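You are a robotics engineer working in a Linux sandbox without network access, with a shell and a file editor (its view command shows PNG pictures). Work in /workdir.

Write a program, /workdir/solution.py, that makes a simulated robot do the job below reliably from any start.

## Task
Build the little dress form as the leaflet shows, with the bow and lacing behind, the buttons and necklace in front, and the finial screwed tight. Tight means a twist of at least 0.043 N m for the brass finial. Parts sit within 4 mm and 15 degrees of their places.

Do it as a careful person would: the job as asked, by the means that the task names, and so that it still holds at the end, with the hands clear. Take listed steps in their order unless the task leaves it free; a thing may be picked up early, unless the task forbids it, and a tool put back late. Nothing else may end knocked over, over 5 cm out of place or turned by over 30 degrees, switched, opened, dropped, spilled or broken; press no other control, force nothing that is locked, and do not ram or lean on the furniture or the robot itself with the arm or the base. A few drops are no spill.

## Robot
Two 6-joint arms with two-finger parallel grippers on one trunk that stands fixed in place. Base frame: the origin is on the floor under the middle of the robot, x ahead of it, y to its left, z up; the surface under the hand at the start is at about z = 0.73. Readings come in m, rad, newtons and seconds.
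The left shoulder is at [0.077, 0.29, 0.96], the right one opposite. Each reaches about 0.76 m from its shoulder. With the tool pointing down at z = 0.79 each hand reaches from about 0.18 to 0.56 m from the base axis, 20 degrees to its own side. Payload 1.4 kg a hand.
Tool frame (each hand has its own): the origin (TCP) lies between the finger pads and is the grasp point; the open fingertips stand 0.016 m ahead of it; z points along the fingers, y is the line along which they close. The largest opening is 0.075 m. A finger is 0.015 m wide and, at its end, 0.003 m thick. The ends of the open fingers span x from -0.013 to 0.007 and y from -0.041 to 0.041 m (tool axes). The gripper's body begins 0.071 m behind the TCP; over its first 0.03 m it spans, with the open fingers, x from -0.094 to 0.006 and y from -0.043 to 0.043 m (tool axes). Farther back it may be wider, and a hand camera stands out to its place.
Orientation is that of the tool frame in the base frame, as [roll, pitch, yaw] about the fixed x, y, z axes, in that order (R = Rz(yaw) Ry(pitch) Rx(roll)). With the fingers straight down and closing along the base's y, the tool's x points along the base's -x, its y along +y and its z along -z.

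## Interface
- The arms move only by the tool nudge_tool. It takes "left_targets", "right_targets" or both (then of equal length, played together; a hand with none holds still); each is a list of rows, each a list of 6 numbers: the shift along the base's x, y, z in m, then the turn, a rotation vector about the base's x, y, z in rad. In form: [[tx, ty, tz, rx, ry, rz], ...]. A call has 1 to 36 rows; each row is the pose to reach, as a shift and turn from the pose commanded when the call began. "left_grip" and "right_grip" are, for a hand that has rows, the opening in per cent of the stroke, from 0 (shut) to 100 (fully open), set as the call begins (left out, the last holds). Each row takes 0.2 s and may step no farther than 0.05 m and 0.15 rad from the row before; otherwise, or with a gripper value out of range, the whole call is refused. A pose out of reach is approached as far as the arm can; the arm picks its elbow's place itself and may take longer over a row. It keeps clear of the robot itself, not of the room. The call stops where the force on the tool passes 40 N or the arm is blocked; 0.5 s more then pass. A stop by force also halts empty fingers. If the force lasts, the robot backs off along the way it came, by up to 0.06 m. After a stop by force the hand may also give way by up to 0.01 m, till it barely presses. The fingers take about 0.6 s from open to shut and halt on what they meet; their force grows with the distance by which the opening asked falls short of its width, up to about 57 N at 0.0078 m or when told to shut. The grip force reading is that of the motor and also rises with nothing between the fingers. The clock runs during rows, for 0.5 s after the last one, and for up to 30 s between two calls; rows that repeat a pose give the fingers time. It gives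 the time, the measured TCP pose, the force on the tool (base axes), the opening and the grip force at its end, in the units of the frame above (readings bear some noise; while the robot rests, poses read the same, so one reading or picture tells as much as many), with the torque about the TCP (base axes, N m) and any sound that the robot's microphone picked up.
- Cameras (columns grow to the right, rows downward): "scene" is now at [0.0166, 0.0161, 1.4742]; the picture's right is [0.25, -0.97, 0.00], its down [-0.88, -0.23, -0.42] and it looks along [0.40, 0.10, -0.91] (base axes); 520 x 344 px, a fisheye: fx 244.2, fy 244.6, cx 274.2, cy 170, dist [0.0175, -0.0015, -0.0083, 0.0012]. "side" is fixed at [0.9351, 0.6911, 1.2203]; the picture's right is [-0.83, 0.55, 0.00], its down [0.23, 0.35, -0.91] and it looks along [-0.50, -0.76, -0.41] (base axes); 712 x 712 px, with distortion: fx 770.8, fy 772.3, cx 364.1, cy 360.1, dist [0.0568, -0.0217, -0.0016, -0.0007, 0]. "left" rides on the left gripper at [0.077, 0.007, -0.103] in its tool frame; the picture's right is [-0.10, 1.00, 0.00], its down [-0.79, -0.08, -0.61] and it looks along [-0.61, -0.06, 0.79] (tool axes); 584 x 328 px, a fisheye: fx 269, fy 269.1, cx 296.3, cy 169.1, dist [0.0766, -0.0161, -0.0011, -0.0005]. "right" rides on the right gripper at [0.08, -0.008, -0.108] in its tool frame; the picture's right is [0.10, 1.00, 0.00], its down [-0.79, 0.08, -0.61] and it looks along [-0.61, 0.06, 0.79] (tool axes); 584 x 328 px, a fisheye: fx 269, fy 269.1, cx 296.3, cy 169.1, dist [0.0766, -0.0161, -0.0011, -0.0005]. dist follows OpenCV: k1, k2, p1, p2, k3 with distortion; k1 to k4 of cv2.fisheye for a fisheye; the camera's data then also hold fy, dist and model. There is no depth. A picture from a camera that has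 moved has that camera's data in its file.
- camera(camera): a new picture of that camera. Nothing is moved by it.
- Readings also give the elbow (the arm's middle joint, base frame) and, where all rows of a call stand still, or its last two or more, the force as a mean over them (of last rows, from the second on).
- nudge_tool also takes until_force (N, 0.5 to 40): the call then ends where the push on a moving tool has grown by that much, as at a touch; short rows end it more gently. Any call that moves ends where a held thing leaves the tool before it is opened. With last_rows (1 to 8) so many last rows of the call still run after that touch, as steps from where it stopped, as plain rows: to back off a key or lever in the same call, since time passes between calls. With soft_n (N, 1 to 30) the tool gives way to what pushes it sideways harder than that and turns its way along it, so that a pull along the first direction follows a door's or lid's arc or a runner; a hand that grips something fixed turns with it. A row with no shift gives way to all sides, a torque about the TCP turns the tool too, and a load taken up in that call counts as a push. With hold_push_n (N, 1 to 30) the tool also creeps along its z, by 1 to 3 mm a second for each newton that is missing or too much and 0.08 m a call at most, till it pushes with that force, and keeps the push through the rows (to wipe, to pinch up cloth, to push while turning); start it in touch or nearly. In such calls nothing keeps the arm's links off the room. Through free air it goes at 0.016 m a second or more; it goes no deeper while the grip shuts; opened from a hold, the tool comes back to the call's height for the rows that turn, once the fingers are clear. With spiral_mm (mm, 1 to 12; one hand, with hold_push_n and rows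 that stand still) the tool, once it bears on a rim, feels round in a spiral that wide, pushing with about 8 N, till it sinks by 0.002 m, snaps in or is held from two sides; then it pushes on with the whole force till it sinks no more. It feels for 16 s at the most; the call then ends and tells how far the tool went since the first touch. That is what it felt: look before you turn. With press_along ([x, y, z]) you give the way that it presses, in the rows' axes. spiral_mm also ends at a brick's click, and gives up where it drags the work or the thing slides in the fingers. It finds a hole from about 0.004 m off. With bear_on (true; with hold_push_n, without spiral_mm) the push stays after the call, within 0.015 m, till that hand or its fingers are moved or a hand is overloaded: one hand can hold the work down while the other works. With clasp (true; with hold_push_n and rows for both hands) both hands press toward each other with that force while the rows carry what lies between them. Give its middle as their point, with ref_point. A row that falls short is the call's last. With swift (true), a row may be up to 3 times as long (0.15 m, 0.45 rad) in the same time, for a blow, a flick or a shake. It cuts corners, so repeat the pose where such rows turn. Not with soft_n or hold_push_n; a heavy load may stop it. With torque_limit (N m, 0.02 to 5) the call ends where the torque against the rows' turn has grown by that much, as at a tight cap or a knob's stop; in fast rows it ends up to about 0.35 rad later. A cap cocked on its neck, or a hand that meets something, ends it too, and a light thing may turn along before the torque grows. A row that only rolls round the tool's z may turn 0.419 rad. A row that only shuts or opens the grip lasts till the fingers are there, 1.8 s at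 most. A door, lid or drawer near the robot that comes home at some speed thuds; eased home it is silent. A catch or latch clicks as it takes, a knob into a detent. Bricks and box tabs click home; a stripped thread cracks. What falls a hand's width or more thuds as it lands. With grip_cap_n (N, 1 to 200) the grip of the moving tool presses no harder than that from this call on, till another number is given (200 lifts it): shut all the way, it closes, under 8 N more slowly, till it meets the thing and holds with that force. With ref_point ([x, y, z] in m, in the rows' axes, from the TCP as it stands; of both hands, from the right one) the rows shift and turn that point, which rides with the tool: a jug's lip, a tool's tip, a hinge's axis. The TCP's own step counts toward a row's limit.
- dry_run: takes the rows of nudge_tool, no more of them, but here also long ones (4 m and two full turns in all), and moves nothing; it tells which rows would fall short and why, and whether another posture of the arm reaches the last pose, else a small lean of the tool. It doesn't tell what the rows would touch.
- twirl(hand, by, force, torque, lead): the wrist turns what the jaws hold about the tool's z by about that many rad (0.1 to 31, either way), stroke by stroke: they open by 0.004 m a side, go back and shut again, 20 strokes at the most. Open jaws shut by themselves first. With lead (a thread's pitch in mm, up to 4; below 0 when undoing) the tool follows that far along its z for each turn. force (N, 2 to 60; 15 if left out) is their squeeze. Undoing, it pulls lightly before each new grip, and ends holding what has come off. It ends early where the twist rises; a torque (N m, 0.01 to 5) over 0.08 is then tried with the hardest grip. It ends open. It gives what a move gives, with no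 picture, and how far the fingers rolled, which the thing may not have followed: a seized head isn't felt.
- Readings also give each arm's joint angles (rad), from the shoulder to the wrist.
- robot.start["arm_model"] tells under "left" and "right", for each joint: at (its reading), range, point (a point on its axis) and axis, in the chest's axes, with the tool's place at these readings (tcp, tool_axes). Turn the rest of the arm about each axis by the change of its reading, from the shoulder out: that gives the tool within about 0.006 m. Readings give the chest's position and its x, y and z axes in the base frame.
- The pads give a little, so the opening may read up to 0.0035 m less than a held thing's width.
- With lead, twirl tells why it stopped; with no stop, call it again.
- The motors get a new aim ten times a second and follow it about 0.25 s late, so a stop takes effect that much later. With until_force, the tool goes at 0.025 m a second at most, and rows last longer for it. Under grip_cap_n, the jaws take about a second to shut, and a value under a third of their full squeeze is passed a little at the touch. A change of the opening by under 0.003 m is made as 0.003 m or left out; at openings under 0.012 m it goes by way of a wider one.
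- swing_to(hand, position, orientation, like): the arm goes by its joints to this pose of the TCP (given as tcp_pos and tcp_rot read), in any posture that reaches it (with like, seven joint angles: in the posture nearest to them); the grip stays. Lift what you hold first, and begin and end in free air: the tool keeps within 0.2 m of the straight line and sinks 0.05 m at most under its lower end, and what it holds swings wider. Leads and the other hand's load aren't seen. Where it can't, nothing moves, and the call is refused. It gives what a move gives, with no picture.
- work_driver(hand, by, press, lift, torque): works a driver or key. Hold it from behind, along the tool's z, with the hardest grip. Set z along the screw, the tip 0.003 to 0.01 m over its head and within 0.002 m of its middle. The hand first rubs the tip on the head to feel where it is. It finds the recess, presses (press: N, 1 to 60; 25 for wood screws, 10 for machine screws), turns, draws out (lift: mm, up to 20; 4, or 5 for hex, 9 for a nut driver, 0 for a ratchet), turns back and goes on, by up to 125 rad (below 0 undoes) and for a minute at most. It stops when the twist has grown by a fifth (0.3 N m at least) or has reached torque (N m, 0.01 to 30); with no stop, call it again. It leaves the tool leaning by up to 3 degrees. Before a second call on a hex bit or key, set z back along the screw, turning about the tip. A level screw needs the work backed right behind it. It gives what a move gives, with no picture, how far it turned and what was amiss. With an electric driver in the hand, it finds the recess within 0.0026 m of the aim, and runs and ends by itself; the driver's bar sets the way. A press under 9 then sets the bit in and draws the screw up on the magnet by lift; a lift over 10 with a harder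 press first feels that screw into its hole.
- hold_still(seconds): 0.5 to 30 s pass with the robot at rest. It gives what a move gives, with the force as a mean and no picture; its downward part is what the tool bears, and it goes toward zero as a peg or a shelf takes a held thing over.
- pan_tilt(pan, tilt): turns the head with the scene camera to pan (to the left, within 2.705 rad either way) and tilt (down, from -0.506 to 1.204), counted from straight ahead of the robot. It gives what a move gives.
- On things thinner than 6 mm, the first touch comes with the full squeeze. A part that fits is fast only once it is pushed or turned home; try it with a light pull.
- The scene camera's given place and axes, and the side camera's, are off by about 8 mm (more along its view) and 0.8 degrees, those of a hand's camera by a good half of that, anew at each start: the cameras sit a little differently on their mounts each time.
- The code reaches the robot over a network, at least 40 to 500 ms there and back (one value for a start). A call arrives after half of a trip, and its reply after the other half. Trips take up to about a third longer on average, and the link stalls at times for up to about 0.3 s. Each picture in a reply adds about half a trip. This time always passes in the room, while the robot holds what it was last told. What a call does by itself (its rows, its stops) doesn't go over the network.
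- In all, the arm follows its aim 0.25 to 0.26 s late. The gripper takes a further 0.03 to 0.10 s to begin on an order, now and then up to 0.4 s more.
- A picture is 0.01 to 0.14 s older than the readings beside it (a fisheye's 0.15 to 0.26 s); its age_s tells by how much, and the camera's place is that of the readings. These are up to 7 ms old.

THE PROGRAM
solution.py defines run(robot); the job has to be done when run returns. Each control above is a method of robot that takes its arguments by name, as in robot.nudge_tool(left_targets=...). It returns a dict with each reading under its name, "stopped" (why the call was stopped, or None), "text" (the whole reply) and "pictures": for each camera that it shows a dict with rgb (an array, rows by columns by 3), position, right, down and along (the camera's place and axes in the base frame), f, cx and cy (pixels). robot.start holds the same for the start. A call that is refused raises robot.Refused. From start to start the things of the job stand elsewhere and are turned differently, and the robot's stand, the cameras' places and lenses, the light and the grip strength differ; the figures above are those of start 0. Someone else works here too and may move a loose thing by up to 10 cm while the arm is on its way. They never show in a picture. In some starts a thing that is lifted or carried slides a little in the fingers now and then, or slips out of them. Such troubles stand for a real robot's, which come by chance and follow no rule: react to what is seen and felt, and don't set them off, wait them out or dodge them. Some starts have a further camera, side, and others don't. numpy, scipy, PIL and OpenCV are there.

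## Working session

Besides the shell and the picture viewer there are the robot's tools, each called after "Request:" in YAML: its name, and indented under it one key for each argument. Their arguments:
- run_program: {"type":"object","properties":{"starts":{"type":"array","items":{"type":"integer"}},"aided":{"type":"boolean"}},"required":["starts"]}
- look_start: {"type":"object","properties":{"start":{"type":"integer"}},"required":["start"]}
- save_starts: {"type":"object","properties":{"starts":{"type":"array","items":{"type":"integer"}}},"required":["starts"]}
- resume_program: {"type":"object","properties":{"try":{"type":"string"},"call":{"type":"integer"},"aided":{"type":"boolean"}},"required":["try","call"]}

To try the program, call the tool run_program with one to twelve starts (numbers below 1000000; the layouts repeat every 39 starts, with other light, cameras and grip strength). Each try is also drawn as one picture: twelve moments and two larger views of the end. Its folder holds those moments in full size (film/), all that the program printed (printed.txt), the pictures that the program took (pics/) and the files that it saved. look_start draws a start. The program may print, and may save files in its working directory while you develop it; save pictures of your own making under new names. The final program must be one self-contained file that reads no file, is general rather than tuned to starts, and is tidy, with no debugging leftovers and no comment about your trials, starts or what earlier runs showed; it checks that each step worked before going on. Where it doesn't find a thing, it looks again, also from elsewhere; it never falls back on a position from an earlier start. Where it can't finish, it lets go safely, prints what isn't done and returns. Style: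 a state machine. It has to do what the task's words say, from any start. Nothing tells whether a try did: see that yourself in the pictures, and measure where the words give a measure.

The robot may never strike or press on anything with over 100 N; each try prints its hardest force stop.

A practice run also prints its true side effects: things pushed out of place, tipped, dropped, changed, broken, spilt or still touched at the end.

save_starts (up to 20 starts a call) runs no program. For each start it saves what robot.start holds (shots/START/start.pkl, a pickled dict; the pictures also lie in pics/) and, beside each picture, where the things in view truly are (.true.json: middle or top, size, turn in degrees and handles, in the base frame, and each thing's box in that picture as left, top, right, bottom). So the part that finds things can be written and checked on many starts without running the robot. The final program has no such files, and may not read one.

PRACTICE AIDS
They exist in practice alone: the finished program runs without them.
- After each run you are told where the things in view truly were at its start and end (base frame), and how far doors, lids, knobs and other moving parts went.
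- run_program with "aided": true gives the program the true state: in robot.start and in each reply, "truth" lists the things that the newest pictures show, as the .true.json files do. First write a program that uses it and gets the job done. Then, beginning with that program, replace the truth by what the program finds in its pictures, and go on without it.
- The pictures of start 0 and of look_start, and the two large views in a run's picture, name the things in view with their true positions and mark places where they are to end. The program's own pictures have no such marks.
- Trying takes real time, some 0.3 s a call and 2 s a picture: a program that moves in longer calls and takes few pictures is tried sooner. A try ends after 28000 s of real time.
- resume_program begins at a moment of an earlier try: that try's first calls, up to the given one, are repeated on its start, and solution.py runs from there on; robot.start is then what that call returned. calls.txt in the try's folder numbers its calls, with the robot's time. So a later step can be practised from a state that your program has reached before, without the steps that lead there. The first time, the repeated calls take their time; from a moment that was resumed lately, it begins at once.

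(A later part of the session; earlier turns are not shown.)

```bash
cd /workdir && cat src/40_belief.py src/50_vision.py
```

```text
# ---------------------------------------------------------------------------------------
# The belief: a Kalman filter over the arms' errors and a tree of poses.
# ---------------------------------------------------------------------------------------

Posture = namedtuple("Posture", "q sense width")

# An arm's errors: for each joint an offset, a sag for each N m, its play and what is left
# over and changes with each move; then a shift of the whole arm.
ARM_MEAN = DEG * np.r_[np.zeros(6), 0, 0.03, 0.09, 0.2, 0.1, 0, np.full(6, 0.06), np.zeros(9)]
ARM_SIGMA = np.r_[DEG * np.array([0.7, 0.7, 0.7, 2.7, 2.7, 2.7, 0, 0.02, 0.04, 0.12, 0.15, 0]),
                  np.full(6, 0.07 * DEG), DEG * np.array([0.12, 0.13, 0.12, 0.16, 0.18, 0.2]),
                  np.full(3, 0.012)]
SLACK, SLACK_SPAN = slice(18, 24), 0.05


def sigmas(across, up, lean, yaw):
    """The uncertainty of a pose, from mm and degrees."""
    return np.array([across * MM, across * MM, up * MM, lean * DEG, lean * DEG, yaw * DEG])


class Belief:
    """Named values with one joint covariance.  A pose is kept in its parent's frame."""

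    def __init__(self):
        self.value, self.parent, self.slot, self.posture = {}, {}, {}, {}
        self.cov = np.zeros((0, 0))
        for hand, side in SIDE.items():
            self.put(hand, ARM_MEAN, ARM_SIGMA)
            self.put(hand + " camera", camera_mount(side), sigmas(3.7, 4.7, 0.45, 0.4), hand)

    def copy(self):
        twin = object.__new__(Belief)
        twin.__dict__ = {key: item.copy() for key, item in self.__dict__.items()}
        return twin

    def restore(self, earlier):
        self.__dict__ = earlier.copy().__dict__

    def put(self, name, value, sigma, parent=None):
        """Sets a value anew, forgetting all that was known of it."""
        if name not in self.slot:
            self.slot[name] = slice(len(self.cov), len(self.cov) + len(sigma))
            self.cov = np.pad(self.cov, (0, len(sigma)))
        own = self.slot[name]
        self.value[name], self.parent[name] = value, parent
        self.cov[own] = self.cov[:, own] = 0
        self.cov[own, own] = np.diag(np.square(sigma))

    def forget(self, name):
        self.value.pop(name, None)
        self.parent.pop(name, None)

    def parts(self):
        return [name for name in ORDER if name in self.value]

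    def root(self, name):
        """The lowest part of those that a part is built on."""
        return self.root(self.parent[name]) if self.parent[name] in ORDER else name

    def held(self, hand):
        return next((name for name in self.parts() if self.parent[name] == hand), None)

    def correct(self, step):
        for name, value in self.value.items():
            own = step[self.slot[name]]
            self.value[name] = value + own if name in SIDE else nudged(value, own)

    def move_arm(self, hand, posture):
        """Takes over new readings; the joints' slack changes the more, the farther they went."""
        went = abs(posture.q - self.posture[hand].q) if hand in self.posture else np.ones(6)
        kept = 0.95 * np.exp(-went / SLACK_SPAN)
        slack = np.arange(len(self.cov))[self.slot[hand]][SLACK]
        self.cov[slack] *= kept[:, None]
        self.cov[:, slack] *= kept
        self.cov[slack, slack] += (1 - kept**2) * ARM_SIGMA[SLACK] ** 2
        self.value[hand] = self.value[hand].copy()
        self.value[hand][SLACK] *= kept
        self.posture[hand] = posture

    def shake_arm(self, hand, factor):
        """Allows for the joints lying so many times farther off their readings than usual."""
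        slack = np.arange(len(self.cov))[self.slot[hand]][SLACK]
        self.cov[slack, slack] += (factor * ARM_SIGMA[SLACK]) ** 2

    @staticmethod
    def joint_terms(hand, q, sense, went=0.0):
        """What each of an arm's four kinds of joint error is multiplied by."""
        torques = gravity_torques(forward(SIDE[hand], q))
        return np.stack(np.broadcast_arrays(1.0, torques, -sense, np.exp(-went / SLACK_SPAN)), -2)

    def joint_error(self, hand, q, sense, went=0.0):
        return (self.joint_terms(hand, q, sense, went) * self.value[hand][:24].reshape(4, 6)).sum(-2)

    def joints(self, hand):
        """The arm's true joint angles."""
        q, sense, _ = self.posture[hand]
        return q + self.joint_error(hand, q, sense)

    def arm_shift(self, hand):
        return self.value[hand][24:]

    def solve(self, hand, tool):
        """The true joint angles that bring the tool to a pose."""
        return inverse(SIDE[hand], shift(-self.arm_shift(hand)) @ tool)

    def place(self, name):
        """The pose of a thing, or of a hand's tool, in the base frame."""
        if name is None:
            return np.eye(4)
        if name in SIDE:
            return shift(self.arm_shift(name)) @ forward(SIDE[name], self.joints(name)).tool
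        return self.place(self.parent[name]) @ self.value[name]

    def motion(self, name):
        """How a thing moves (about the base's origin) with each number of the belief."""
        if name is None:
            return np.zeros((6, len(self.cov)))
        result = self.motion(self.parent[name])
        if name in SIDE:
            chain = forward(SIDE[name], self.joints(name))
            joints = np.c_[np.cross(chain.pivots + self.arm_shift(name), chain.axes), chain.axes].T
            terms = self.joint_terms(name, *self.posture[name][:2])
            result[:, self.slot[name]] = np.hstack([joints * term for term in terms] + [np.eye(6, 3)])
        else:
            result[:, self.slot[name]] = self._own_motion(name)
        return result

    def _own_motion(self, name):
        above = self.place(self.parent[name])
        turn, origin = above[:3, :3], carry(above, self.value[name][:3, 3])
        return np.block([[turn, skew(origin) @ turn], [np.zeros((3, 3)), turn]])

    def hand_over(self, name, parent):
        """Lets a thing, where it is now, ride on another one."""
        relative = self.motion(name) - self.motion(parent)
        self.value[name] = invert(self.place(parent)) @ self.place(name)
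        self.parent[name] = parent
        change = np.eye(len(self.cov))
        change[self.slot[name]] = np.linalg.solve(self._own_motion(name), relative)
        self.cov = change @ self.cov @ change.T

    def loosen(self, name, sigma, about=None):
        """Allows for a thing having moved in its parent's frame, turning about a point there."""
        lever = np.zeros(3) if about is None else about - self.value[name][:3, 3]
        effect = np.block([[np.eye(3), skew(lever)], [np.zeros((3, 3)), np.eye(3)]]) * sigma
        self.cov[self.slot[name], self.slot[name]] += effect @ effect.T

    def loosen_turn(self, name, sigma):
        """Allows for a thing having turned about its own axis."""
        effect = np.r_[0, 0, 0, sigma * self.value[name][:3, 2]]
        self.cov[self.slot[name], self.slot[name]] += np.outer(effect, effect)

    def pin(self, name, value, sigma):
        """Takes in that a thing has this pose in its parent's frame, as surely as sigma says."""
        own = self.slot[name]
        gain = self.cov[:, own] @ np.linalg.inv(self.cov[own, own] + np.diag(np.square(sigma)))
        self.correct(gain @ gap(self.value[name], value))
        self.cov = self.cov - gain @ self.cov[own]

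    def doubt(self, name):
        return np.sqrt(np.diag(self.cov)[self.slot[name]])


# ---------------------------------------------------------------------------------------
# Pictures, and how their edges correct the belief.
# ---------------------------------------------------------------------------------------

class Lens:
    """A fisheye lens."""

    def __init__(self, picture):
        self.focal = np.array([picture["f"], picture["fy"]])
        self.centre = np.array([picture["cx"], picture["cy"]])
        self.size = np.array(picture["rgb"].shape[1::-1])
        self.bend = np.r_[picture["dist"][::-1], 1.0]

    def pixels(self, points):
        aside = np.hypot(points[..., 0], points[..., 1]) + 1e-9
        angle = np.minimum(np.arctan2(aside, points[..., 2]), 1.4)
        scale = angle * np.polyval(self.bend, angle**2) / aside
        return points[..., :2] * scale[..., None] * self.focal + self.centre

    def rays(self, pixels):
        flat = (pixels - self.centre) / self.focal
        angle = bent = length(flat) + 1e-9
        for _ in range(8):
            angle = bent / np.polyval(self.bend, np.minimum(angle, 1.4) ** 2)
        return np.concatenate([flat * (np.sin(angle) / bent)[..., None], np.cos(angle)[..., None]], -1)

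    def shows(self, pixels, border=4):
        inside = ((pixels > border) & (pixels < self.size - 1 - border)).all(-1)
        return inside & (length(pixels - self.centre) < 1.08 * self.focal[0] - border)


def sample(image, pixels, method=cv2.INTER_LINEAR):
    """An image's values at pixels of any leading shape."""
    flat = pixels.reshape(-1, 2).astype(np.float32)
    padded = np.resize(flat, (len(flat) // 512 + 1, 512, 2))
    values = cv2.remap(image, padded, None, method, borderMode=cv2.BORDER_REPLICATE)
    return values.reshape((-1,) + image.shape[2:])[:len(flat)].reshape(pixels.shape[:-1] + image.shape[2:])


def hand_outline(width):
    """Corners (tool frame) of the convex pieces of a hand that its own camera sees."""
    root = [(6, 0, -70), (6, 26, -70), (6, 26, -52), (-2, 26, -39), (-60, 0, -45)]
    pieces = [MM * np.array([(8, y, z) for y in (-58, 0, 58) for z in (-66, -100)])]
    for side, (pad, back) in FINGER_EDGES.items():
        for piece in (pad + back[:3], pad[2:] + back[2:] + root):
            pieces.append((MM * np.array(piece) + (0, width / 2, 0)) * (1, side, 1))
    return pieces


class View:
    """One picture, with the arms' readings at that time."""

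    def __init__(self, source, picture, postures):
        self.hand = source if source in SIDE else None
        self.camera = source + " camera"
        self.image, self.lens = picture["rgb"].astype(np.float32), Lens(picture)
        self.postures = dict(postures)
        self.frame = self.covered = self.balls = None
        self.masks = []

    def aim(self, belief):
        """Works out where the camera was and what the robot itself, or a mask, hides."""
        self.frame = belief.place(self.camera)
        self.covered = np.zeros(self.image.shape[:2], np.uint8)
        pieces = hand_outline(self.postures[self.hand].width) if self.hand else []
        to_camera = invert(belief.value[self.camera])
        for corners in self.masks + [self.lens.pixels(carry(to_camera, piece)) for piece in pieces]:
            cv2.fillConvexPoly(self.covered, cv2.convexHull(corners.round().astype(np.int32)), 1)
        self.covered = cv2.dilate(self.covered, np.ones((7, 7), np.uint8))
        self.balls = np.vstack([placed_balls(belief, hand) for hand in SIDE if hand != self.hand])

    def pixels(self, points):
        return self.lens.pixels(carry(invert(self.frame), points))

    def shows(self, pixels):
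        return self.lens.shows(pixels) & (sample(self.covered, pixels, cv2.INTER_NEAREST) == 0)

    def sees(self, points):
        """Which points are in the picture and not behind the robot."""
        free, eye = self.shows(self.pixels(points)), self.frame[:3, 3]
        free[free] = ~behind_balls(points[free], eye, self.balls) & ~behind_chest(points[free], eye)
        return free


def placed_balls(belief, hand, q=None):
    q = belief.joints(hand) if q is None else q
    centres, radii = arm_balls(SIDE[hand], q, hand_balls(belief.posture[hand].width))
    return np.c_[centres + belief.arm_shift(hand), radii]


def behind_balls(points, eye, balls):
    rays, centres = points - eye, balls[:, :3] - eye
    along = unit(rays) @ centres.T
    aside = dot(centres, centres) - along**2
    return ((aside < (balls[:, 3] + 2 * MM) ** 2) & (along > 0) & (along < length(rays)[:, None])).any(1)


CHEST_MIDDLE, CHEST_HALF = np.array([0.035, 0.0, 0.825]), np.array([0.125, 0.43, 0.032])


def behind_chest(points, eye):
    ends = (CHEST_MIDDLE + np.outer([-1, 1], CHEST_HALF + 0.01) - eye)[:, None] / (points - eye + 1e-9)
    enter, leave = ends.min(0).max(-1), ends.max(0).min(-1)
    return (enter < leave) & (enter < 1) & (leave > 0)


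class Trace:
    """A thing's visible contour in a view, and the edges found across it."""

    def __init__(self, view, belief, name, frame=None):
        self.name, self.own = name, name == view.hand
        self.frame = belief.place(name) if frame is None else frame
        shape = finger_shape(view.postures[name].width) if self.own else SHAPES[name]
        eye = view.frame[:3, 3]
        own_eye = carry(invert(self.frame), eye)
        contour = shape.contour(own_eye)
        points = carry(self.frame, contour.points)
        scale = view.lens.focal[0] / length(points - eye)
        shown = np.diff(np.floor(np.cumsum(contour.spacing * scale / 2.5)), prepend=-1) > 0
        self.whole = shown.sum()
        if not self.own:
            shown[shown] = view.sees(points[shown])
        if shape.rows is not None and shown.any():
            shown[shown] = ~shape.hides(contour.points[shown], own_eye)
        self.index = np.flatnonzero(shown)
        self.points, self.kind, self.scale = points[shown], contour.kind[shown], scale[shown]
        self.normals = contour.normals[shown] @ self.frame[:3, :3].T
        self.pixels = view.pixels(self.points)
        along = view.pixels(self.points + 1e-4 * np.cross(self.normals, unit(eye - self.points)))
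        outward = (view.pixels(self.points + 1e-4 * self.normals) - self.pixels) / 1e-4
        self.across = unit(along - self.pixels)[:, ::-1] * (1, -1)
        gain = dot(self.across, outward)
        self.across *= np.sign(gain)[:, None]
        push = self.normals * abs(gain)[:, None]
        self.slopes = np.c_[push, np.cross(self.points - self.frame[:3, 3], push), self.kind == OUTLINE]
        self.offsets = self.strength = self.motion = None

    def __len__(self):
        return len(self.points)

    def keep(self, chosen):
        for field in ("index", "points", "kind", "scale", "normals", "pixels", "across", "slopes"):
            setattr(self, field, getattr(self, field)[chosen])

    def drop_hidden(self, view, frames):
        for name, frame in frames.items():
            if name != self.name and len(self):
                back = invert(frame)
                self.keep(~SHAPES[name].hides(carry(back, self.points), carry(back, view.frame[:3, 3])))

    def link(self, belief, camera_motion):
        """Notes how the thing moves before the camera with each number of the belief."""
        self.motion = belief.motion(self.name) - camera_motion
        self.motion[:3] -= skew(self.frame[:3, 3]) @ self.motion[3:]

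    def spread(self, cov):
        """By how many pixels the contour may be off."""
        slopes = self.slopes[:, :6]
        return np.sqrt(dot(slopes @ (self.motion @ cov @ self.motion.T), slopes).mean())

    def measure(self, view, reach):
        """Finds the four strongest edges across each point, within reach pixels."""
        half = np.maximum(WIRE_RADIUS * self.scale, 1.0)
        extra = 3 + (min(half.max(), 8) if WIRE in self.kind else 0)
        steps = np.arange(-round(2 * (reach + extra)), round(2 * (reach + extra)) + 1) / 2
        line = self.pixels[:, None] + steps[:, None] * self.across[:, None]
        aside = self.across[:, None, ::-1] * (1, -1)
        colours = sum(sample(view.image, line + k * aside, cv2.INTER_CUBIC) for k in (-1, 0, 1)).clip(0) / 3
        response = rim_response(colours, reach) if RIM in self.kind else edge_response(colours)
        if self.name == "finial":
            outline = self.kind == OUTLINE
            response[outline] = np.maximum(brass_response(colours[outline]), 0.6 * np.tanh(response[outline]))
        if WIRE in self.kind:
            wires = self.kind == WIRE
            response[wires] = wire_response(colours[wires], half[wires])
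        peaks = (response > np.roll(response, 1, 1)) & (response >= np.roll(response, -1, 1))
        peaks = np.where(peaks & (abs(steps) <= reach) & (self.own | view.shows(line)), response, 0)
        best, row = np.argsort(-peaks, 1)[:, :4].clip(1, len(steps) - 2), np.arange(len(self))[:, None]
        before, top, after = (response[row, best + k] for k in (-1, 0, 1))
        between = (before - after) / (2 * np.minimum(before - 2 * top + after, -1e-9))
        self.offsets = steps[best] + between.clip(-0.5, 0.5) / 2
        self.strength = peaks[row, best].clip(0, 1) ** 2

    def match(self, step, sigma):
        """Each point's offset to its edge and how well it matches, after a step of the belief."""
        return match(self.offsets, self.strength, self.slopes[:, :6] @ (self.motion @ step), sigma)

    def evidence(self, step, sigma):
        """Information matrix and vector on the belief, allowing for faults of the shape."""
        offsets, weights = self.match(step, sigma)
        weights = weights * np.where(self.kind == CREASE, 0.4, 1) / (0.7 * sigma) ** 2
        matrix, vector = self.slopes.T @ (self.slopes * weights[:, None]), self.slopes.T @ (weights * offsets)
        blur = 0.1 * MM + 0.12 / self.scale.mean()
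        turn = blur / max(length(self.points - self.frame[:3, 3]).mean(), 0.02)
        soften = np.linalg.inv(np.eye(7) + matrix * np.r_[[blur] * 3, [turn] * 3, 0.35] ** 2)
        return self.motion.T @ (soften @ matrix)[:6, :6] @ self.motion, self.motion.T @ (soften @ vector)[:6]

    def support(self, step):
        """The share of the outline that lies on edges of the picture."""
        firm = self.kind != CREASE
        return self.match(step, 0.8)[1][firm].sum() / 0.87 / max(firm.sum(), 1)

    def closeness(self, step):
        """A stricter measure than support, to tell like shapes and poses apart."""
        misses = self.offsets - (self.slopes[:, :6] @ (self.motion @ step))[:, None]
        return (self.strength * np.exp(-0.5 * (misses / 0.6) ** 2)).max(1).mean()


def smooth(profiles, sigma, order=0):
    return ndimage.gaussian_filter1d(profiles, sigma, axis=1, order=order, mode="nearest")


def edge_response(colours):
    """Contrast along colour profiles with two samples a pixel; 1 is a clear edge."""
    light = (colours / 255) ** 1.9
    return 9 * length(smooth(light, 1.5, 1)) / (smooth(light.mean(-1), 6) + 0.012)


def rim_response(colours, reach):
    """Like edge_response, but only for a step from the teal baize out to the wooden rim."""
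    logs, red = np.log(colours + 12), (colours[..., 0] / 255) ** 1.65
    warming = 20 * smooth(logs[..., 0] - logs[..., 1:].mean(-1), 2, 1)
    brightening = 8 * smooth(red, 1.5, 1) / (smooth(red, 6) + 0.01)
    if reach > 5:
        return np.minimum(2 * warming, 2 * smooth(brightening, 1.5))
    return brightening * (smooth(warming, 3) > 0.2)


def hues(colours):
    """How much warmer than green, and how much yellower than blue, colours are."""
    return -np.diff(np.log(colours + 15), axis=-1)


def brass_response(colours):
    """Like edge_response, but for a step out of brass, which highlights and shadows don't make."""
    return 20 * length((-smooth(hues(colours), 2, 1)).clip(0))


def wire_response(colours, half):
    """How much each place looks like the middle of a brass wire that is 2 * half pixels wide."""
    yellow = (colours[..., 0] - 0.9 * colours[..., 2]) / (smooth(colours.mean(-1), 8) + 15)
    slope = smooth(yellow, 1.5, 1)
    places, half = np.arange(slope.shape[1]), np.round(2 * half[:, None]).astype(int)
    rise, fall = (np.take_along_axis(slope, (places + way * half).clip(0, places[-1]), 1) for way in (-1, 1))
    return 25 * np.sqrt(rise.clip(0) * (-fall).clip(0))


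def match(offsets, strength, expected, sigma):
    """Picks, softly, among each point's edges those near where they are expected."""
    liking = strength * np.exp(-0.5 * ((offsets - expected[..., None]) / sigma) ** 2)
    total = liking.sum(-1)
    return (liking * offsets).sum(-1) / (total + 1e-12), total / (total + 0.15)


def best_start(traces, cov, widths):
    """The step of the belief that fits best, out of many fits from random beginnings."""
    stride = 1 + sum(map(len, traces)) // 350
    slopes = np.vstack([trace.slopes[:, :6] @ trace.motion for trace in traces])[::stride]
    offsets = np.vstack([trace.offsets for trace in traces])[::stride]
    strength = np.vstack([trace.strength for trace in traces])[::stride]
    variances, axes = np.linalg.eigh(cov)
    root = axes * np.sqrt(variances.clip(0))
    basis = root @ np.linalg.svd(slopes @ root, full_matrices=False)[2][:10].T
    effect = slopes @ basis
    tries = np.random.default_rng(0).normal(size=(48, basis.shape[1])) * np.linspace(0, 1.5, 48)[:, None]
    for width in widths:
        found, weights = match(offsets, strength, tries @ effect.T, width)
        weighted = effect.T * weights[:, None] * stride / (2 * width) ** 2
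        tries = np.linalg.solve(np.eye(basis.shape[1]) + weighted @ effect, weighted @ found[..., None])[..., 0]
    fit = match(offsets, strength, tries @ effect.T, widths[-1])[1].sum(1) * stride
    return basis @ tries[np.argmax(0.5 * fit - 0.5 * dot(tries, tries))]


Sighting = namedtuple("Sighting", "support closeness points share")
SUPPORT_NEEDED = 0.5


def traces_of(belief, view, names):
    view.aim(belief)
    frames, camera_motion = {name: belief.place(name) for name in belief.parts()}, belief.motion(view.camera)
    traces = [Trace(view, belief, name) for name in names]
    for trace in traces:
        trace.drop_hidden(view, frames)
        trace.link(belief, camera_motion)
    return [trace for trace in traces if len(trace) >= 8]


def fit_edges(belief, view, names):
    """One Kalman update by the edges of some things.  Those that don't show are left out."""
    before, prior = belief.copy(), belief.cov
    cov, moved, seen = prior, np.zeros(len(prior)), {}

    def solve(traces, step, width):
        matrix, vector = np.zeros_like(prior), np.zeros(len(prior))
        for trace in traces:
            more_matrix, more_vector = trace.evidence(step, width)
            matrix, vector = matrix + more_matrix, vector + more_vector
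        weight = np.eye(len(prior)) + prior @ matrix
        return np.linalg.solve(weight, prior @ vector - moved), weight

    for rounds_left in (3, 2, 1, 0):
        traces = traces_of(belief, view, names)
        if not traces:
            break
        spreads = [trace.spread(cov) for trace in traces]
        for trace, spread in zip(traces, spreads):
            trace.measure(view, min(3.5 * spread + 2.5, 70))
        spread, step = max(spreads), np.zeros(len(prior))
        width = max(spread / 7, 0.7)
        if spread > 1.2:
            step = best_start(traces, cov, np.geomspace(max(0.6 * spread, width), width, 6))
        for factor in (1.5, 1.2, 1.0):
            step, weight = solve(traces, step, factor * width)
        last = rounds_left == 0 or (rounds_left < 3 and spread < 1.5)
        if last:
            seen = {t.name: Sighting(t.support(step), t.closeness(step), len(t), len(t) / t.whole) for t in traces}
            traces = [trace for trace in traces if seen[trace.name].support > SUPPORT_NEEDED]
            if not traces:
                break
            step, weight = solve(traces, step, width)
        belief.correct(step)
        moved, cov = moved + step, np.linalg.solve(weight, prior)
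        if last:
            belief.cov = (cov + cov.T) / 2
            return seen
    belief.restore(before)
    return seen


def mean_support(seen):
    points = sum(sighting.points for sighting in seen.values())
    return sum(sighting.support * sighting.points for sighting in seen.values()) / max(points, 1)


def track(belief, view, skip=()):
    """Corrects the belief by a view.  Returns how well each thing was seen where it should be.

    The hand's own fingers come first, then the board with all that is known to stand on it,
    which tells where the camera is, and then each thing whose place is in doubt.
    """
    for hand, posture in view.postures.items():
        belief.move_arm(hand, posture)
    seen = {}
    if view.hand and view.postures[view.hand].width > 0.025:
        seen |= fit_edges(belief, view, [view.hand])
    families, board_motion = {}, belief.motion("board")
    firm = ["board"]
    for trace in traces_of(belief, view, [name for name in belief.parts() if name not in skip]):
        trace.link(belief, board_motion)
        root = belief.root(trace.name)
        if belief.parent[root] == "board" and trace.spread(belief.cov) < 2:
            firm.append(trace.name)
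        else:
            families.setdefault(root, []).append(trace.name)
    shaken = belief.copy()
    found = fit_edges(belief, view, firm)
    if view.hand and found and mean_support(found) < 0.6:
        shaken.shake_arm(view.hand, 5)
        again = fit_edges(shaken, view, firm)
        if mean_support(again) > max(mean_support(found) + 0.15, 0.6):
            belief.restore(shaken)
            found = again
    for names in families.values():
        found |= fit_edges(belief, view, names)
    view.aim(belief)
    return seen | found
```

```bash
cd /workdir && cat src/30_shapes.py src/32_tables.py src/34_parts.py src/55_search.py
```

```text
# ---------------------------------------------------------------------------------------
# The shapes of the parts, as far as pictures show their edges.  Sizes are given in mm.
# A part's origin is the middle of its underside; its z points up and its y to the back.
# ---------------------------------------------------------------------------------------

OUTLINE, CREASE, WIRE, RIM = range(4)
Contour = namedtuple("Contour", "points normals spacing kind")


def spread_along(start, end, step):
    count = max(1, int(round(length(end - start) / step)))
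    return start + (np.arange(count)[:, None] + 0.5) / count * (end - start), (end - start) / count


class Shape:
    """An elliptic loft, rows of (z, half width, half depth, middle's y), with further edges."""

    def __init__(self, rows=None):
        self.edges = np.zeros((0, 13))
        self.rows = self.skin = None
        if rows is not None:
            self._loft(MM * np.array([r if len(r) == 4 else (r[0], r[1], r[1], 0) for r in rows]))

    def _add(self, points, step, one, other, kind=OUTLINE):
        """Edge samples, each with its length along the edge and the normals on either side."""
        columns = np.broadcast_arrays(points, step, one, other)
        block = np.concatenate(columns, -1).reshape(-1, 12)
        self.edges = np.vstack([self.edges, np.c_[block, np.full(len(block), kind)]])

    def _loft(self, rows):
        self.rows, self.body_height = rows, rows[-1, 0]
        count = 4 * int(6 + rows[:, 1].max() / (2.5 * MM))
        angle = np.arange(count)[:, None] * 2 * np.pi / count
        circle, onward = np.c_[np.cos(angle), np.sin(angle)], np.c_[-np.sin(angle), np.cos(angle)]
        rings = [np.c_[circle * (a, b) + (0, y), np.full(count, z)] for z, a, b, y in rows]
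        steps = [np.c_[onward * (a, b), np.zeros(count)] * 2 * np.pi / count for _, a, b, _ in rows]
        bands = [unit(np.cross(steps[i] + steps[i + 1], rings[i + 1] - rings[i]))
                 for i in range(len(rows) - 1)]
        for ring, step, below, above in zip(rings, steps, [-UP] + bands, bands + [UP]):
            self._add(ring, step, below, above)
        skin = []
        for low, high, normal in zip(rings, rings[1:], bands):
            pieces = max(1, int(round(length(high - low).mean() / (1.5 * MM))))
            skin += [np.c_[low + (k + 0.5) / pieces * (high - low), (high - low) / pieces, normal]
                     for k in range(pieces)]
        self.skin = np.array(skin)

    def with_line(self, corners, outward, facing, kind=OUTLINE, step=2.0):
        """The edge of a thin sheet that faces one way and ends toward outward."""
        corners, facing = MM * np.array(corners, float), np.array(facing, float)
        for start, end in zip(corners, corners[1:]):
            side = 1e-3 * np.array(outward, float)
            self._add(*spread_along(start, end, step * MM), side + facing, side - facing, kind)
        return self

    def with_peg(self, base, half, rise, chamfer):
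        """A square peg with a chamfered top."""
        base, half, rise, chamfer = MM * np.array([base, half, rise, chamfer])
        self.rows = np.vstack([self.rows, [(z, half, half, 0) for z in (base + 1e-5, base + rise)]])
        for out in np.array([(1, 0, 0), (0, 1, 0), (-1, 0, 0), (0, -1, 0)], float):
            along, bevel = np.cross(UP, out), unit(out + UP)
            corner, shoulder = half * (out + along), (base + rise - chamfer) * UP
            self._add(*spread_along(corner + base * UP, corner + shoulder, 1.5 * MM), out, along)
            for size, level, one, other in ((half, shoulder, out, bevel),
                                            (half - chamfer, (base + rise) * UP, bevel, UP)):
                ends = size * (out - along) + level, size * (out + along) + level
                self._add(*spread_along(*ends, 1.5 * MM), one, other)
        return self

    def with_cage(self, low, high, tape):
        """Two wire rings (radius, z), four spokes, and eight tapes (two radii, two z, width)."""
        angle = np.arange(128)[:, None] * np.pi / 64
        out = np.c_[np.cos(angle), np.sin(angle), 0 * angle]
        along = np.cross(UP, out)
        clear = abs(wrap(angle[:, 0], np.pi / 4)) > 0.07
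        for radius, z in MM * np.array([low, high]):
            self._add((radius * out + z * UP)[clear], (along * radius * np.pi / 64)[clear],
                      UP, -UP, WIRE)
        for i in range(0, 128, 16):
            if i % 32 == 0:
                ends = np.outer([14, high[0] - 4], out[i]) + low[1] * UP
                self.with_line(ends, along[i], UP, WIRE, 3.0)
            ends = np.outer(tape[:2], out[i]) + np.outer(tape[2:4], UP)
            half = tape[4] / 2 * along[i]
            self.with_line(ends + half, along[i], out[i], step=3.5)
            self.with_line(ends - half, -along[i], out[i], step=3.5)
            self.with_line([ends[1] - half, ends[1] + half], UP, out[i], step=5.0)
        return self

    def contour(self, eye):
        """The edges that face an eye: points, normals across the view, lengths and kinds."""
        points, step, one, other = (self.edges[:, i:i + 3] for i in (0, 3, 6, 9))
        kind, view = self.edges[:, 12].astype(int), unit(eye - points)
        first, second = dot(one, view), dot(other, view)
        crease = (np.minimum(first, second) > 0.15) & (dot(one, other) < 0.6)
        shown = (first * second < 0) | crease
        normals = unit(np.cross(step, view))
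        normals *= np.sign(dot(normals, one + other) + 1e-12)[:, None]
        found = [a[shown] for a in (points, normals, step, np.where(crease, CREASE, kind))]
        if self.skin is not None:
            facing = dot(self.skin[..., 6:], eye - self.skin[..., :3])
            i, j = np.nonzero(facing * np.roll(facing, -1, 1) < 0)
            k = (j + 1) % facing.shape[1]
            share = (facing[i, j] / (facing[i, j] - facing[i, k]))[:, None]
            limb = self.skin[i, j] * (1 - share) + self.skin[i, k] * share
            more = limb[:, :3], unit(limb[:, 6:]), limb[:, 3:6], np.full(len(i), OUTLINE)
            found = [np.concatenate(pair) for pair in zip(found, more)]
        across = length(np.cross(found[2], unit(eye - found[0])))
        return Contour(found[0], found[1], across, found[3])

    def holds(self, points, inset=0.0):
        """Which points lie inside the loft."""
        z = points[..., 2]
        a, b, y = (np.interp(z, self.rows[:, 0], self.rows[:, i]) for i in (1, 2, 3))
        a, b = np.maximum(a - inset, 1e-6), np.maximum(b - inset, 1e-6)
        inside = (points[..., 0] / a) ** 2 + ((points[..., 1] - y) / b) ** 2 < 1
        return inside & (z > self.rows[0, 0] + inset) & (z < self.rows[-1, 0] - inset)

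    def hides(self, points, eye):
        """Which points the loft hides from an eye."""
        middle = self.rows[-1, 0] / 2 * UP
        size = np.hypot(self.rows[:, 1].max(), middle[2])
        view = unit(eye - points)
        nearest = dot(middle - points, view)
        near = (length(points + nearest[:, None] * view - middle) < size) & (nearest > -size)
        start = np.maximum(nearest[near] - size, 1.5 * MM)[:, None]
        along = start + (nearest[near, None] + size - start) * np.linspace(0, 1, 16)
        near[near] = self.holds(points[near, None] + along[..., None] * view[near, None],
                                0.3 * MM).any(1)
        return near


PEG = (4.5, 11.0, 1.5)
PEG_RISE = PEG[1] * MM
WIRE_RADIUS = 1.4 * MM
HUB = [(0, 10.35), (22, 10.35)]
LOFTS = {
    "foot": [(0, 46.7), (5.8, 46.9), (9.7, 35), (13, 17.5), (16, 13.5)],
    "column": [(0, 12.9), (2.3, 12.9), (5.3, 11.1), (13.6, 10.7), (18.8, 13.3), (22.4, 11.2),
               (26.8, 10.1), (29.3, 11.8), (30, 11.8)],
    "large hoop": HUB,
    "middle hoop": HUB,
    "small hoop": HUB,
    "hip": [(0, 28.2, 22.3, 2.8), (5.4, 29.1, 23.9, 3.2), (13.5, 27.3, 22.2, 2.8),
            (21.7, 22.7, 17.8, 1.1), (28, 19.1, 14.6, 0.4)],
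    "corset": [(0, 18.9, 14.5, 0.3), (8.8, 16.8, 13, 1.1), (20.9, 20.3, 15.8, -0.1),
               (32, 23.8, 18.9, -2.6)],
    "bust": [(0, 23.7, 18.8, -2.2), (4.9, 24.1, 20, -3.1), (12.6, 25.5, 18.4, -1.7),
             (19.3, 27.7, 16.1, -0.4), (24.8, 28.4, 13.6, 0.3), (31.2, 17.3, 11.3, 0.3),
             (34, 9.7, 10.3, 0.1)],
    "neck": [(0, 10.6), (6.1, 9.8), (12, 10.2), (14.4, 11.4), (17.1, 11.4), (17.5, 2.8),
             (24.6, 2.9), (26, 1.9)],
    "finial": [(0, 8.5), (9.8, 8.5), (9.9, 4.6), (13.7, 7.8), (17.4, 6.6), (21.6, 1.7)],
}
CAGES = {
    "large hoop": ((65.3, 2.7), (60.3, 13.2), (68.7, 58.2, 0.6, 21.6, 6.5)),
    "middle hoop": ((54.2, 2.7), (48.7, 13.2), (57.4, 46.1, 0.6, 21.6, 6.5)),
    "small hoop": ((42.1, 2.7), (35, 13.2), (46.1, 31.2, 0.6, 21.6, 6.5)),
}
# The pad's edge and the back edge of each shut finger, from the tip on, in the tool frame.
FINGER_EDGES = {
    1: ([(5, 0.3, 16.2), (-5.5, 0.3, 17), (-17.3, 0.1, 3), (-35.3, 1.3, -16.9)],
        [(5.8, 2.7, 15.9), (5.6, 5.4, 2), (5.7, 7.8, -11.4), (5.7, 17.2, -33.7)]),
    -1: ([(4.9, 0.3, 15.9), (-5.1, 0.3, 15.6), (-18, 0.3, 1.6), (-35.3, 1.4, -17.7)],
         [(5.8, 2.7, 16), (5.8, 5.2, 2.1), (5.9, 7.5, -11.3), (6.1, 15, -30.3)]),
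}
BOARD_TOP, BOARD_THICKNESS = 0.739, 0.009
BOARD_HALF, BAIZE_HALF = np.array([0.43, 0.165]), np.array([0.42, 0.155])

ORDER = list(LOFTS)
FACED = ("hip", "corset", "bust")
HEIGHT = {name: MM * (18 if name == "neck" else rows[-1][0]) for name, rows in LOFTS.items()}
RADIUS = {name: MM * (CAGES[name][2][0] if name in CAGES else max(row[1] for row in rows))
          for name, rows in LOFTS.items()}


def part_shape(name):
    shape = Shape(LOFTS[name])
    if name not in ("neck", "finial"):
        shape.with_peg(HEIGHT[name] / MM, *PEG)
    return shape.with_cage(*CAGES[name]) if name in CAGES else shape


def board_shape():
    shape = Shape()
    for out in np.array([(1, 0, 0), (0, 1, 0), (-1, 0, 0), (0, -1, 0)]):
        half, along = np.r_[BAIZE_HALF, 0] / MM, np.cross(UP, out)
        shape.with_line([out * half + way * along * (half - 12) for way in (-1, 1)], out, UP, RIM, 8.0)
    return shape


def finger_shape(width):
    shape = Shape()
    for side, edges in FINGER_EDGES.items():
        pad, back = (np.add(edge, (0, width / MM / 2, 0)) * (1, side, 1) for edge in edges)
        shape.with_line(pad, (0, -side, 0), (0.6, 0, -0.8))
        shape.with_line(back, (0, side, 0), (0.6, 0, -0.8))
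        shape.with_line([pad[0], back[0]], (0.8, 0, 0.6), (0.6, 0, -0.8), step=1.0)
    return shape


SHAPES = {name: part_shape(name) for name in ORDER} | {"board": board_shape()}


# ---------------------------------------------------------------------------------------
# Finding the board and the parts where nothing is known of their places.
# ---------------------------------------------------------------------------------------

def find_board(belief, view):
    """Sets the board on the most teal rectangle of the head's picture; tells if that fits."""
    cell, half = 0.006, 125
    x, y = np.meshgrid(*[np.arange(-half, half + 1) * cell] * 2)
    middle = np.array([0.45, 0.0, BOARD_TOP])
    points = np.stack([x, y, 0 * x], -1).reshape(-1, 3) + middle
    view.aim(belief)
    logs = np.log(sample(view.image, view.pixels(points)) + 10)
    teal = np.clip((logs[:, 1] - logs[:, 0] + 0.04) / 0.1, -1, 1) * view.sees(points)
    teal = teal.reshape(x.shape).astype(np.float32)
    size, best = tuple(int(2 * h / cell) | 1 for h in BAIZE_HALF), (0.0, None)
    for yaw in np.arange(-180, 0, 1.5) * DEG:
        turn = spin(yaw)[:2, :2]
        warp = np.c_[turn, half - turn @ (half, half)]
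        turned = cv2.warpAffine(teal, warp, teal.shape, flags=cv2.INTER_LINEAR | cv2.WARP_INVERSE_MAP)
        _, score, _, spot = cv2.minMaxLoc(cv2.blur(turned, size, borderType=cv2.BORDER_CONSTANT))
        if score > best[0]:
            best = score, shift(middle + np.r_[turn @ (np.array(spot) - half) * cell, 0]) @ spin(yaw)
    if best[0] < 0.1:
        return False
    belief.put("board", best[1], sigmas(20, 0.5, 0.03, 2.5))
    return mean_support(fit_edges(belief, view, ["board"])) > SUPPORT_NEEDED


def calibrate(belief, views):
    """Corrects the belief by the board in some views, in the order that fits them best."""
    best, best_support = None, 0.0
    random = np.random.default_rng(0)
    for attempt in range(8):
        trial = belief.copy()
        for index in random.permutation(len(views)):
            track(trial, views[index])
        support = np.mean([mean_support(fit_edges(at(trial, view), view, ["board"])) for view in views])
        if support > best_support:
            best, best_support = trial, support
        if attempt >= 2 and best_support > 0.85:
            break
    if best:
        belief.restore(at(best, views[-1]))
    return best_support


def at(belief, view):
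    """A copy of the belief with the arms as they were in a view."""
    twin = belief.copy()
    for hand, posture in view.postures.items():
        twin.move_arm(hand, posture)
    return twin


TILE = np.stack(grid(*[np.arange(-20, 21, 2) * MM] * 2), -1)
Rest = namedtuple("Rest", "frame sigma")
Guess = namedtuple("Guess", "score name frame sigma")


def lying_poses(name):
    """The poses in which a part can lie on its side, with its middle over the origin."""
    shape, leans = SHAPES[name], np.arange(0, 360 if name in FACED else 180, 2) * DEG
    z = np.linspace(0, shape.rows[-1, 0], 100)
    a, b, y = (np.interp(z, shape.rows[:, 0], shape.rows[:, i]) for i in (1, 2, 3))
    centre = np.average(np.c_[0 * z, y, z], 0, a * b)
    frames = spin(leans, (1, 0, 0)) @ shift(-HEIGHT[name] / 2 * UP)
    lowest = carry(frames, shape.edges[:, :3])[..., 2].min(-1)
    heights = carry(frames, centre[None])[:, 0, 2] - lowest
    stable = (heights == ndimage.minimum_filter1d(heights, 9)) & (abs(abs(wrap(leans)) - 1.9) < 0.8)
    return (shift(np.outer(-lowest, UP)) @ frames)[stable]


LYING_POSES = {name: lying_poses(name) for name in ORDER[1:] if name not in CAGES}


def is_lying(frame):
    return lean_of(frame) > 1


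def rests_of(name, tumbled):
    """Ways for a part to rest on a level top, with its middle over the origin."""
    steps = {"neck": 1, "finial": 1, "foot": 3, "column": 3}.get(name, 5 if name in CAGES else 6)
    span = np.pi if name in FACED else np.pi / 2
    rests = [Rest(spin(yaw), sigmas(3, 0.3, 0.2, 0 if steps == 1 else 12))
             for yaw in np.arange(steps) * span / steps]
    for frame in LYING_POSES.get(name, ()) if tumbled or name == "finial" else ():
        rests += [Rest(spin(yaw) @ frame, sigmas(3, 1, 6 if name in FACED else 4, 12))
                  for yaw in np.arange(12) * np.pi / 6]
    return rests


def rests_at(name, spot, tumbled):
    """The poses, in the board's frame, that a part may have near a spot."""
    level, beyond, rests = rests_of(name, tumbled), abs(spot) - BOARD_HALF, []
    if beyond.max() < 0.01:
        rests += level
    if beyond.max() > -0.005:
        rests += [Rest(shift(-BOARD_THICKNESS * UP) @ frame, sigma) for frame, sigma in level]
    if -0.012 < beyond.max() < RADIUS[name] + 0.005 and RADIUS[name] > 0.015:
        outward = np.r_[np.sign(spot) * (beyond == beyond.max()), 0]
        tipped = shift(-3 * MM * UP) @ spin(BOARD_THICKNESS / RADIUS[name], np.cross(UP, outward))
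        rests += [Rest(tipped @ frame, sigmas(3, 2, 5, 12)) for frame, _ in level if lean_of(frame) < 0.1]
    return [Rest(shift(np.r_[spot, 0]) @ frame, sigma) for frame, sigma in rests]


def edge_charts(view, by_hue):
    """For eight directions, how much each pixel looks like an edge across that direction."""
    image = cv2.GaussianBlur(view.image, (0, 0), 0.7)
    image = hues(image) if by_hue else (image / 255) ** 1.9
    dx, dy = (cv2.Sobel(image, -1, *order, scale=1 / 8) for order in ((1, 0), (0, 1)))
    level = 0.45 if by_hue else cv2.GaussianBlur(image.mean(-1), (0, 0), 3) + 0.012
    size = np.sqrt(dot(dx, dx) + dot(dy, dy)) / level
    angle = np.arctan2(2 * dot(dx, dy), dot(dx, dx) - dot(dy, dy)) / 2
    shown = view.shows(np.stack(np.meshgrid(*map(np.arange, view.lens.size)), -1))
    charts = []
    for direction in np.arange(8) * np.pi / 8:
        chart = (np.minimum(4 * size, 1) ** 2 * np.cos(angle - direction) ** 10).astype(np.float32)
        chart = cv2.GaussianBlur(cv2.dilate(chart, np.ones((3, 3), np.uint8)), (0, 0), 1.0)
        charts.append(np.where(shown, chart, 0.35))
    return np.array(charts, np.float16)


class Search:
    """Looks for missing parts in some views: by blobs, then by outlines, then by full fits."""

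    def __init__(self, belief, views):
        self.belief, self.board = belief, belief.place("board")
        self.views = [copy.copy(view) for view in views]
        for view in self.views:
            own = at(belief, view)
            fit_edges(own, view, ["board"])
            view.aim(own)
            view.masks = [view.pixels(carry(own.place(name), SHAPES[name].edges[:, :3])) for name in own.parts()]
            view.aim(own)
            view.frame = self.board @ invert(own.place("board")) @ view.frame
        self.charts = {}
        self.cells = np.stack(np.meshgrid(np.arange(-0.54, 0.54, 2 * MM), np.arange(-0.23, 0.17, 2 * MM)), -1)
        self.points = carry(self.board, np.dstack([self.cells, np.full(self.cells.shape[:2], 0.008)]))
        self.busy = self.busy_map()

    def busy_map(self):
        """Where the views show edges both along and across the board, which its rim doesn't."""
        total, weights = 0.0, 10.0
        for view in self.views:
            logs = np.log(sample(cv2.GaussianBlur(view.image, (0, 0), 0.8), view.pixels(self.points)) + 15)
            shown = view.sees(self.points.reshape(-1, 3)).reshape(logs.shape[:2])
            shown = ndimage.minimum_filter(shown, 5)
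            changes = [ndimage.maximum_filter(shown * length(np.roll(logs, 2, axis) - np.roll(logs, -2, axis)), 5)
                       for axis in (0, 1)]
            weight = shown / length(self.points - view.frame[:3, 3]) ** 4
            total, weights = total + weight * np.minimum(np.min(changes, 0) / 0.5, 1), weights + weight
        return total / weights

    def blobs(self, name):
        """Spots that are busy all over the size of a part and not taken by another."""
        busy = self.busy.copy()
        for other in self.belief.parts():
            busy[part_gap(other, self.belief.place(other), self.points) < 4 * MM] = 0
        busy, spots = cv2.GaussianBlur(busy, (0, 0), 0.55 * RADIUS[name] / (2 * MM)), []
        while len(spots) < (8 if RADIUS[name] > 0.04 else 18) and busy.max() > 0.35:
            spots.append(self.cells[np.unravel_index(busy.argmax(), busy.shape)])
            busy[length(self.cells - spots[-1]) < max(0.025, 0.8 * RADIUS[name])] = 0
        return spots

    def best_views(self, name, spot, count):
        """The numbers of the views that would show a part at a spot best."""
        points = np.vstack([np.eye(3), -np.eye(3)]) * (RADIUS[name], RADIUS[name], 0.018)
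        points = carry(self.board, points + np.r_[spot, 0.018])
        worth = np.array([view.sees(points).mean() ** 3 / length(view.frame[:3, 3] - points[0]) ** 2
                          for view in self.views])
        return [i for i in np.argsort(-worth)[:count] if worth[i] > max(0.2 * worth.max(), 2.0)]

    def outline_scores(self, name, frame, number):
        """How well a part's outline lies on the edges of a view, for each shift within a tile."""
        view, frame = self.views[number], self.board @ frame
        contour = SHAPES[name].contour(carry(invert(frame), view.frame[:3, 3]))
        along = np.cumsum(contour.spacing * (contour.kind != CREASE))
        chosen = np.searchsorted(along, (np.arange(60) + 0.5) / 60 * along[-1])
        points, normals = carry(frame, contour.points[chosen]), contour.normals[chosen] @ frame[:3, :3].T
        onward = np.cross(normals, unit(view.frame[:3, 3] - points))
        pixels = view.pixels(points + MM * np.array(np.broadcast_arrays(0.0, *self.board[:3, :2].T, onward)))
        slopes = (pixels[1:] - pixels[0]) / MM
        direction = np.round(np.arctan2(slopes[2, :, 0], -slopes[2, :, 1]) * 8 / np.pi).astype(int) % 8
        moved = pixels[0] + (TILE @ slopes[:2].reshape(2, -1)).reshape(-1, 60, 2) + 0.5
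        column, row = moved.clip(0, view.lens.size - 1).astype(int).transpose(2, 0, 1)
        key = number, name == "finial"
        if key not in self.charts:
            self.charts[key] = edge_charts(view, key[1])
        return self.charts[key][direction, row, column].mean(1, np.float32)

    def is_taken(self, name, frame):
        """Whether a part in this pose would reach into one that has been found."""
        middle = carry(self.board @ frame, HEIGHT[name] / 2 * UP)
        return any(part_gap(other, self.belief.place(other), middle) < min(0.5 * RADIUS[name], 0.012)
                   for other in self.belief.parts())

    def guesses(self, name, tumbled):
        """The few poses in which a part's outline fits best."""
        found, chosen, most = [], [], 8 if name == "finial" or tumbled else 3
        for spot in self.blobs(name):
            numbers = self.best_views(name, spot, 3)
            for frame, sigma in rests_at(name, spot, tumbled) if numbers else ():
                scores = np.mean([self.outline_scores(name, frame, number) for number in numbers], 0)
                found.append(Guess(scores.max(), name, shift(np.r_[TILE[scores.argmax()], 0]) @ frame, sigma))
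        found.sort(key=lambda guess: -guess.score)
        for guess in found:
            near = sum(length(guess.frame[:2, 3] - other.frame[:2, 3]) < 0.025 for other in chosen)
            if (len(chosen) < 2 * most and near < most and guess.score > 0.85 * found[0].score
                    and not self.is_taken(name, guess.frame)):
                chosen.append(guess)
        if name in FACED:
            chosen += [guess._replace(frame=guess.frame @ spin(np.pi)) for guess in chosen
                       if not is_lying(guess.frame)]
        return chosen

    def checked(self, guess):
        """The guess after a fit to the edges, scored by how closely they bear it out."""
        trial, name = self.belief.copy(), guess.name
        trial.put(name, guess.frame, guess.sigma, "board")
        views = [copy.copy(self.views[i]) for i in self.best_views(name, guess.frame[:2, 3], 4)]
        for view in views:
            trial = at(trial, view)
            fit_edges(trial, view, [name])
        trial.put(name, trial.value[name], sigmas(0.3, 0.1, 0.1, 0.5), "board")
        seen = [sighting for view in views for sighting in fit_edges(at(trial, view), view, [name]).values()]
        score = sum(s.closeness * s.points for s in seen) / (sum(s.points for s in seen) + 5)
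        return guess._replace(score=score, frame=trial.value[name])

    def find(self, tumbled, least):
        """Puts those of the missing parts that it finds into the belief, the large ones first."""
        self.log = []
        for group in (CAGES, ["foot"], FACED, ["column", "neck"], ["finial"]):
            guesses = [self.checked(guess) for name in group if name not in self.belief.value
                       for guess in self.guesses(name, tumbled)]
            self.log += guesses
            for score, name, frame, sigma in sorted(guesses, key=lambda guess: -guess.score):
                clear = score > least * (0.8 if name == "finial" else 1)
                if clear and name not in self.belief.value and not self.is_taken(name, frame):
                    self.belief.put(name, frame, sigma / 2, "board")
```

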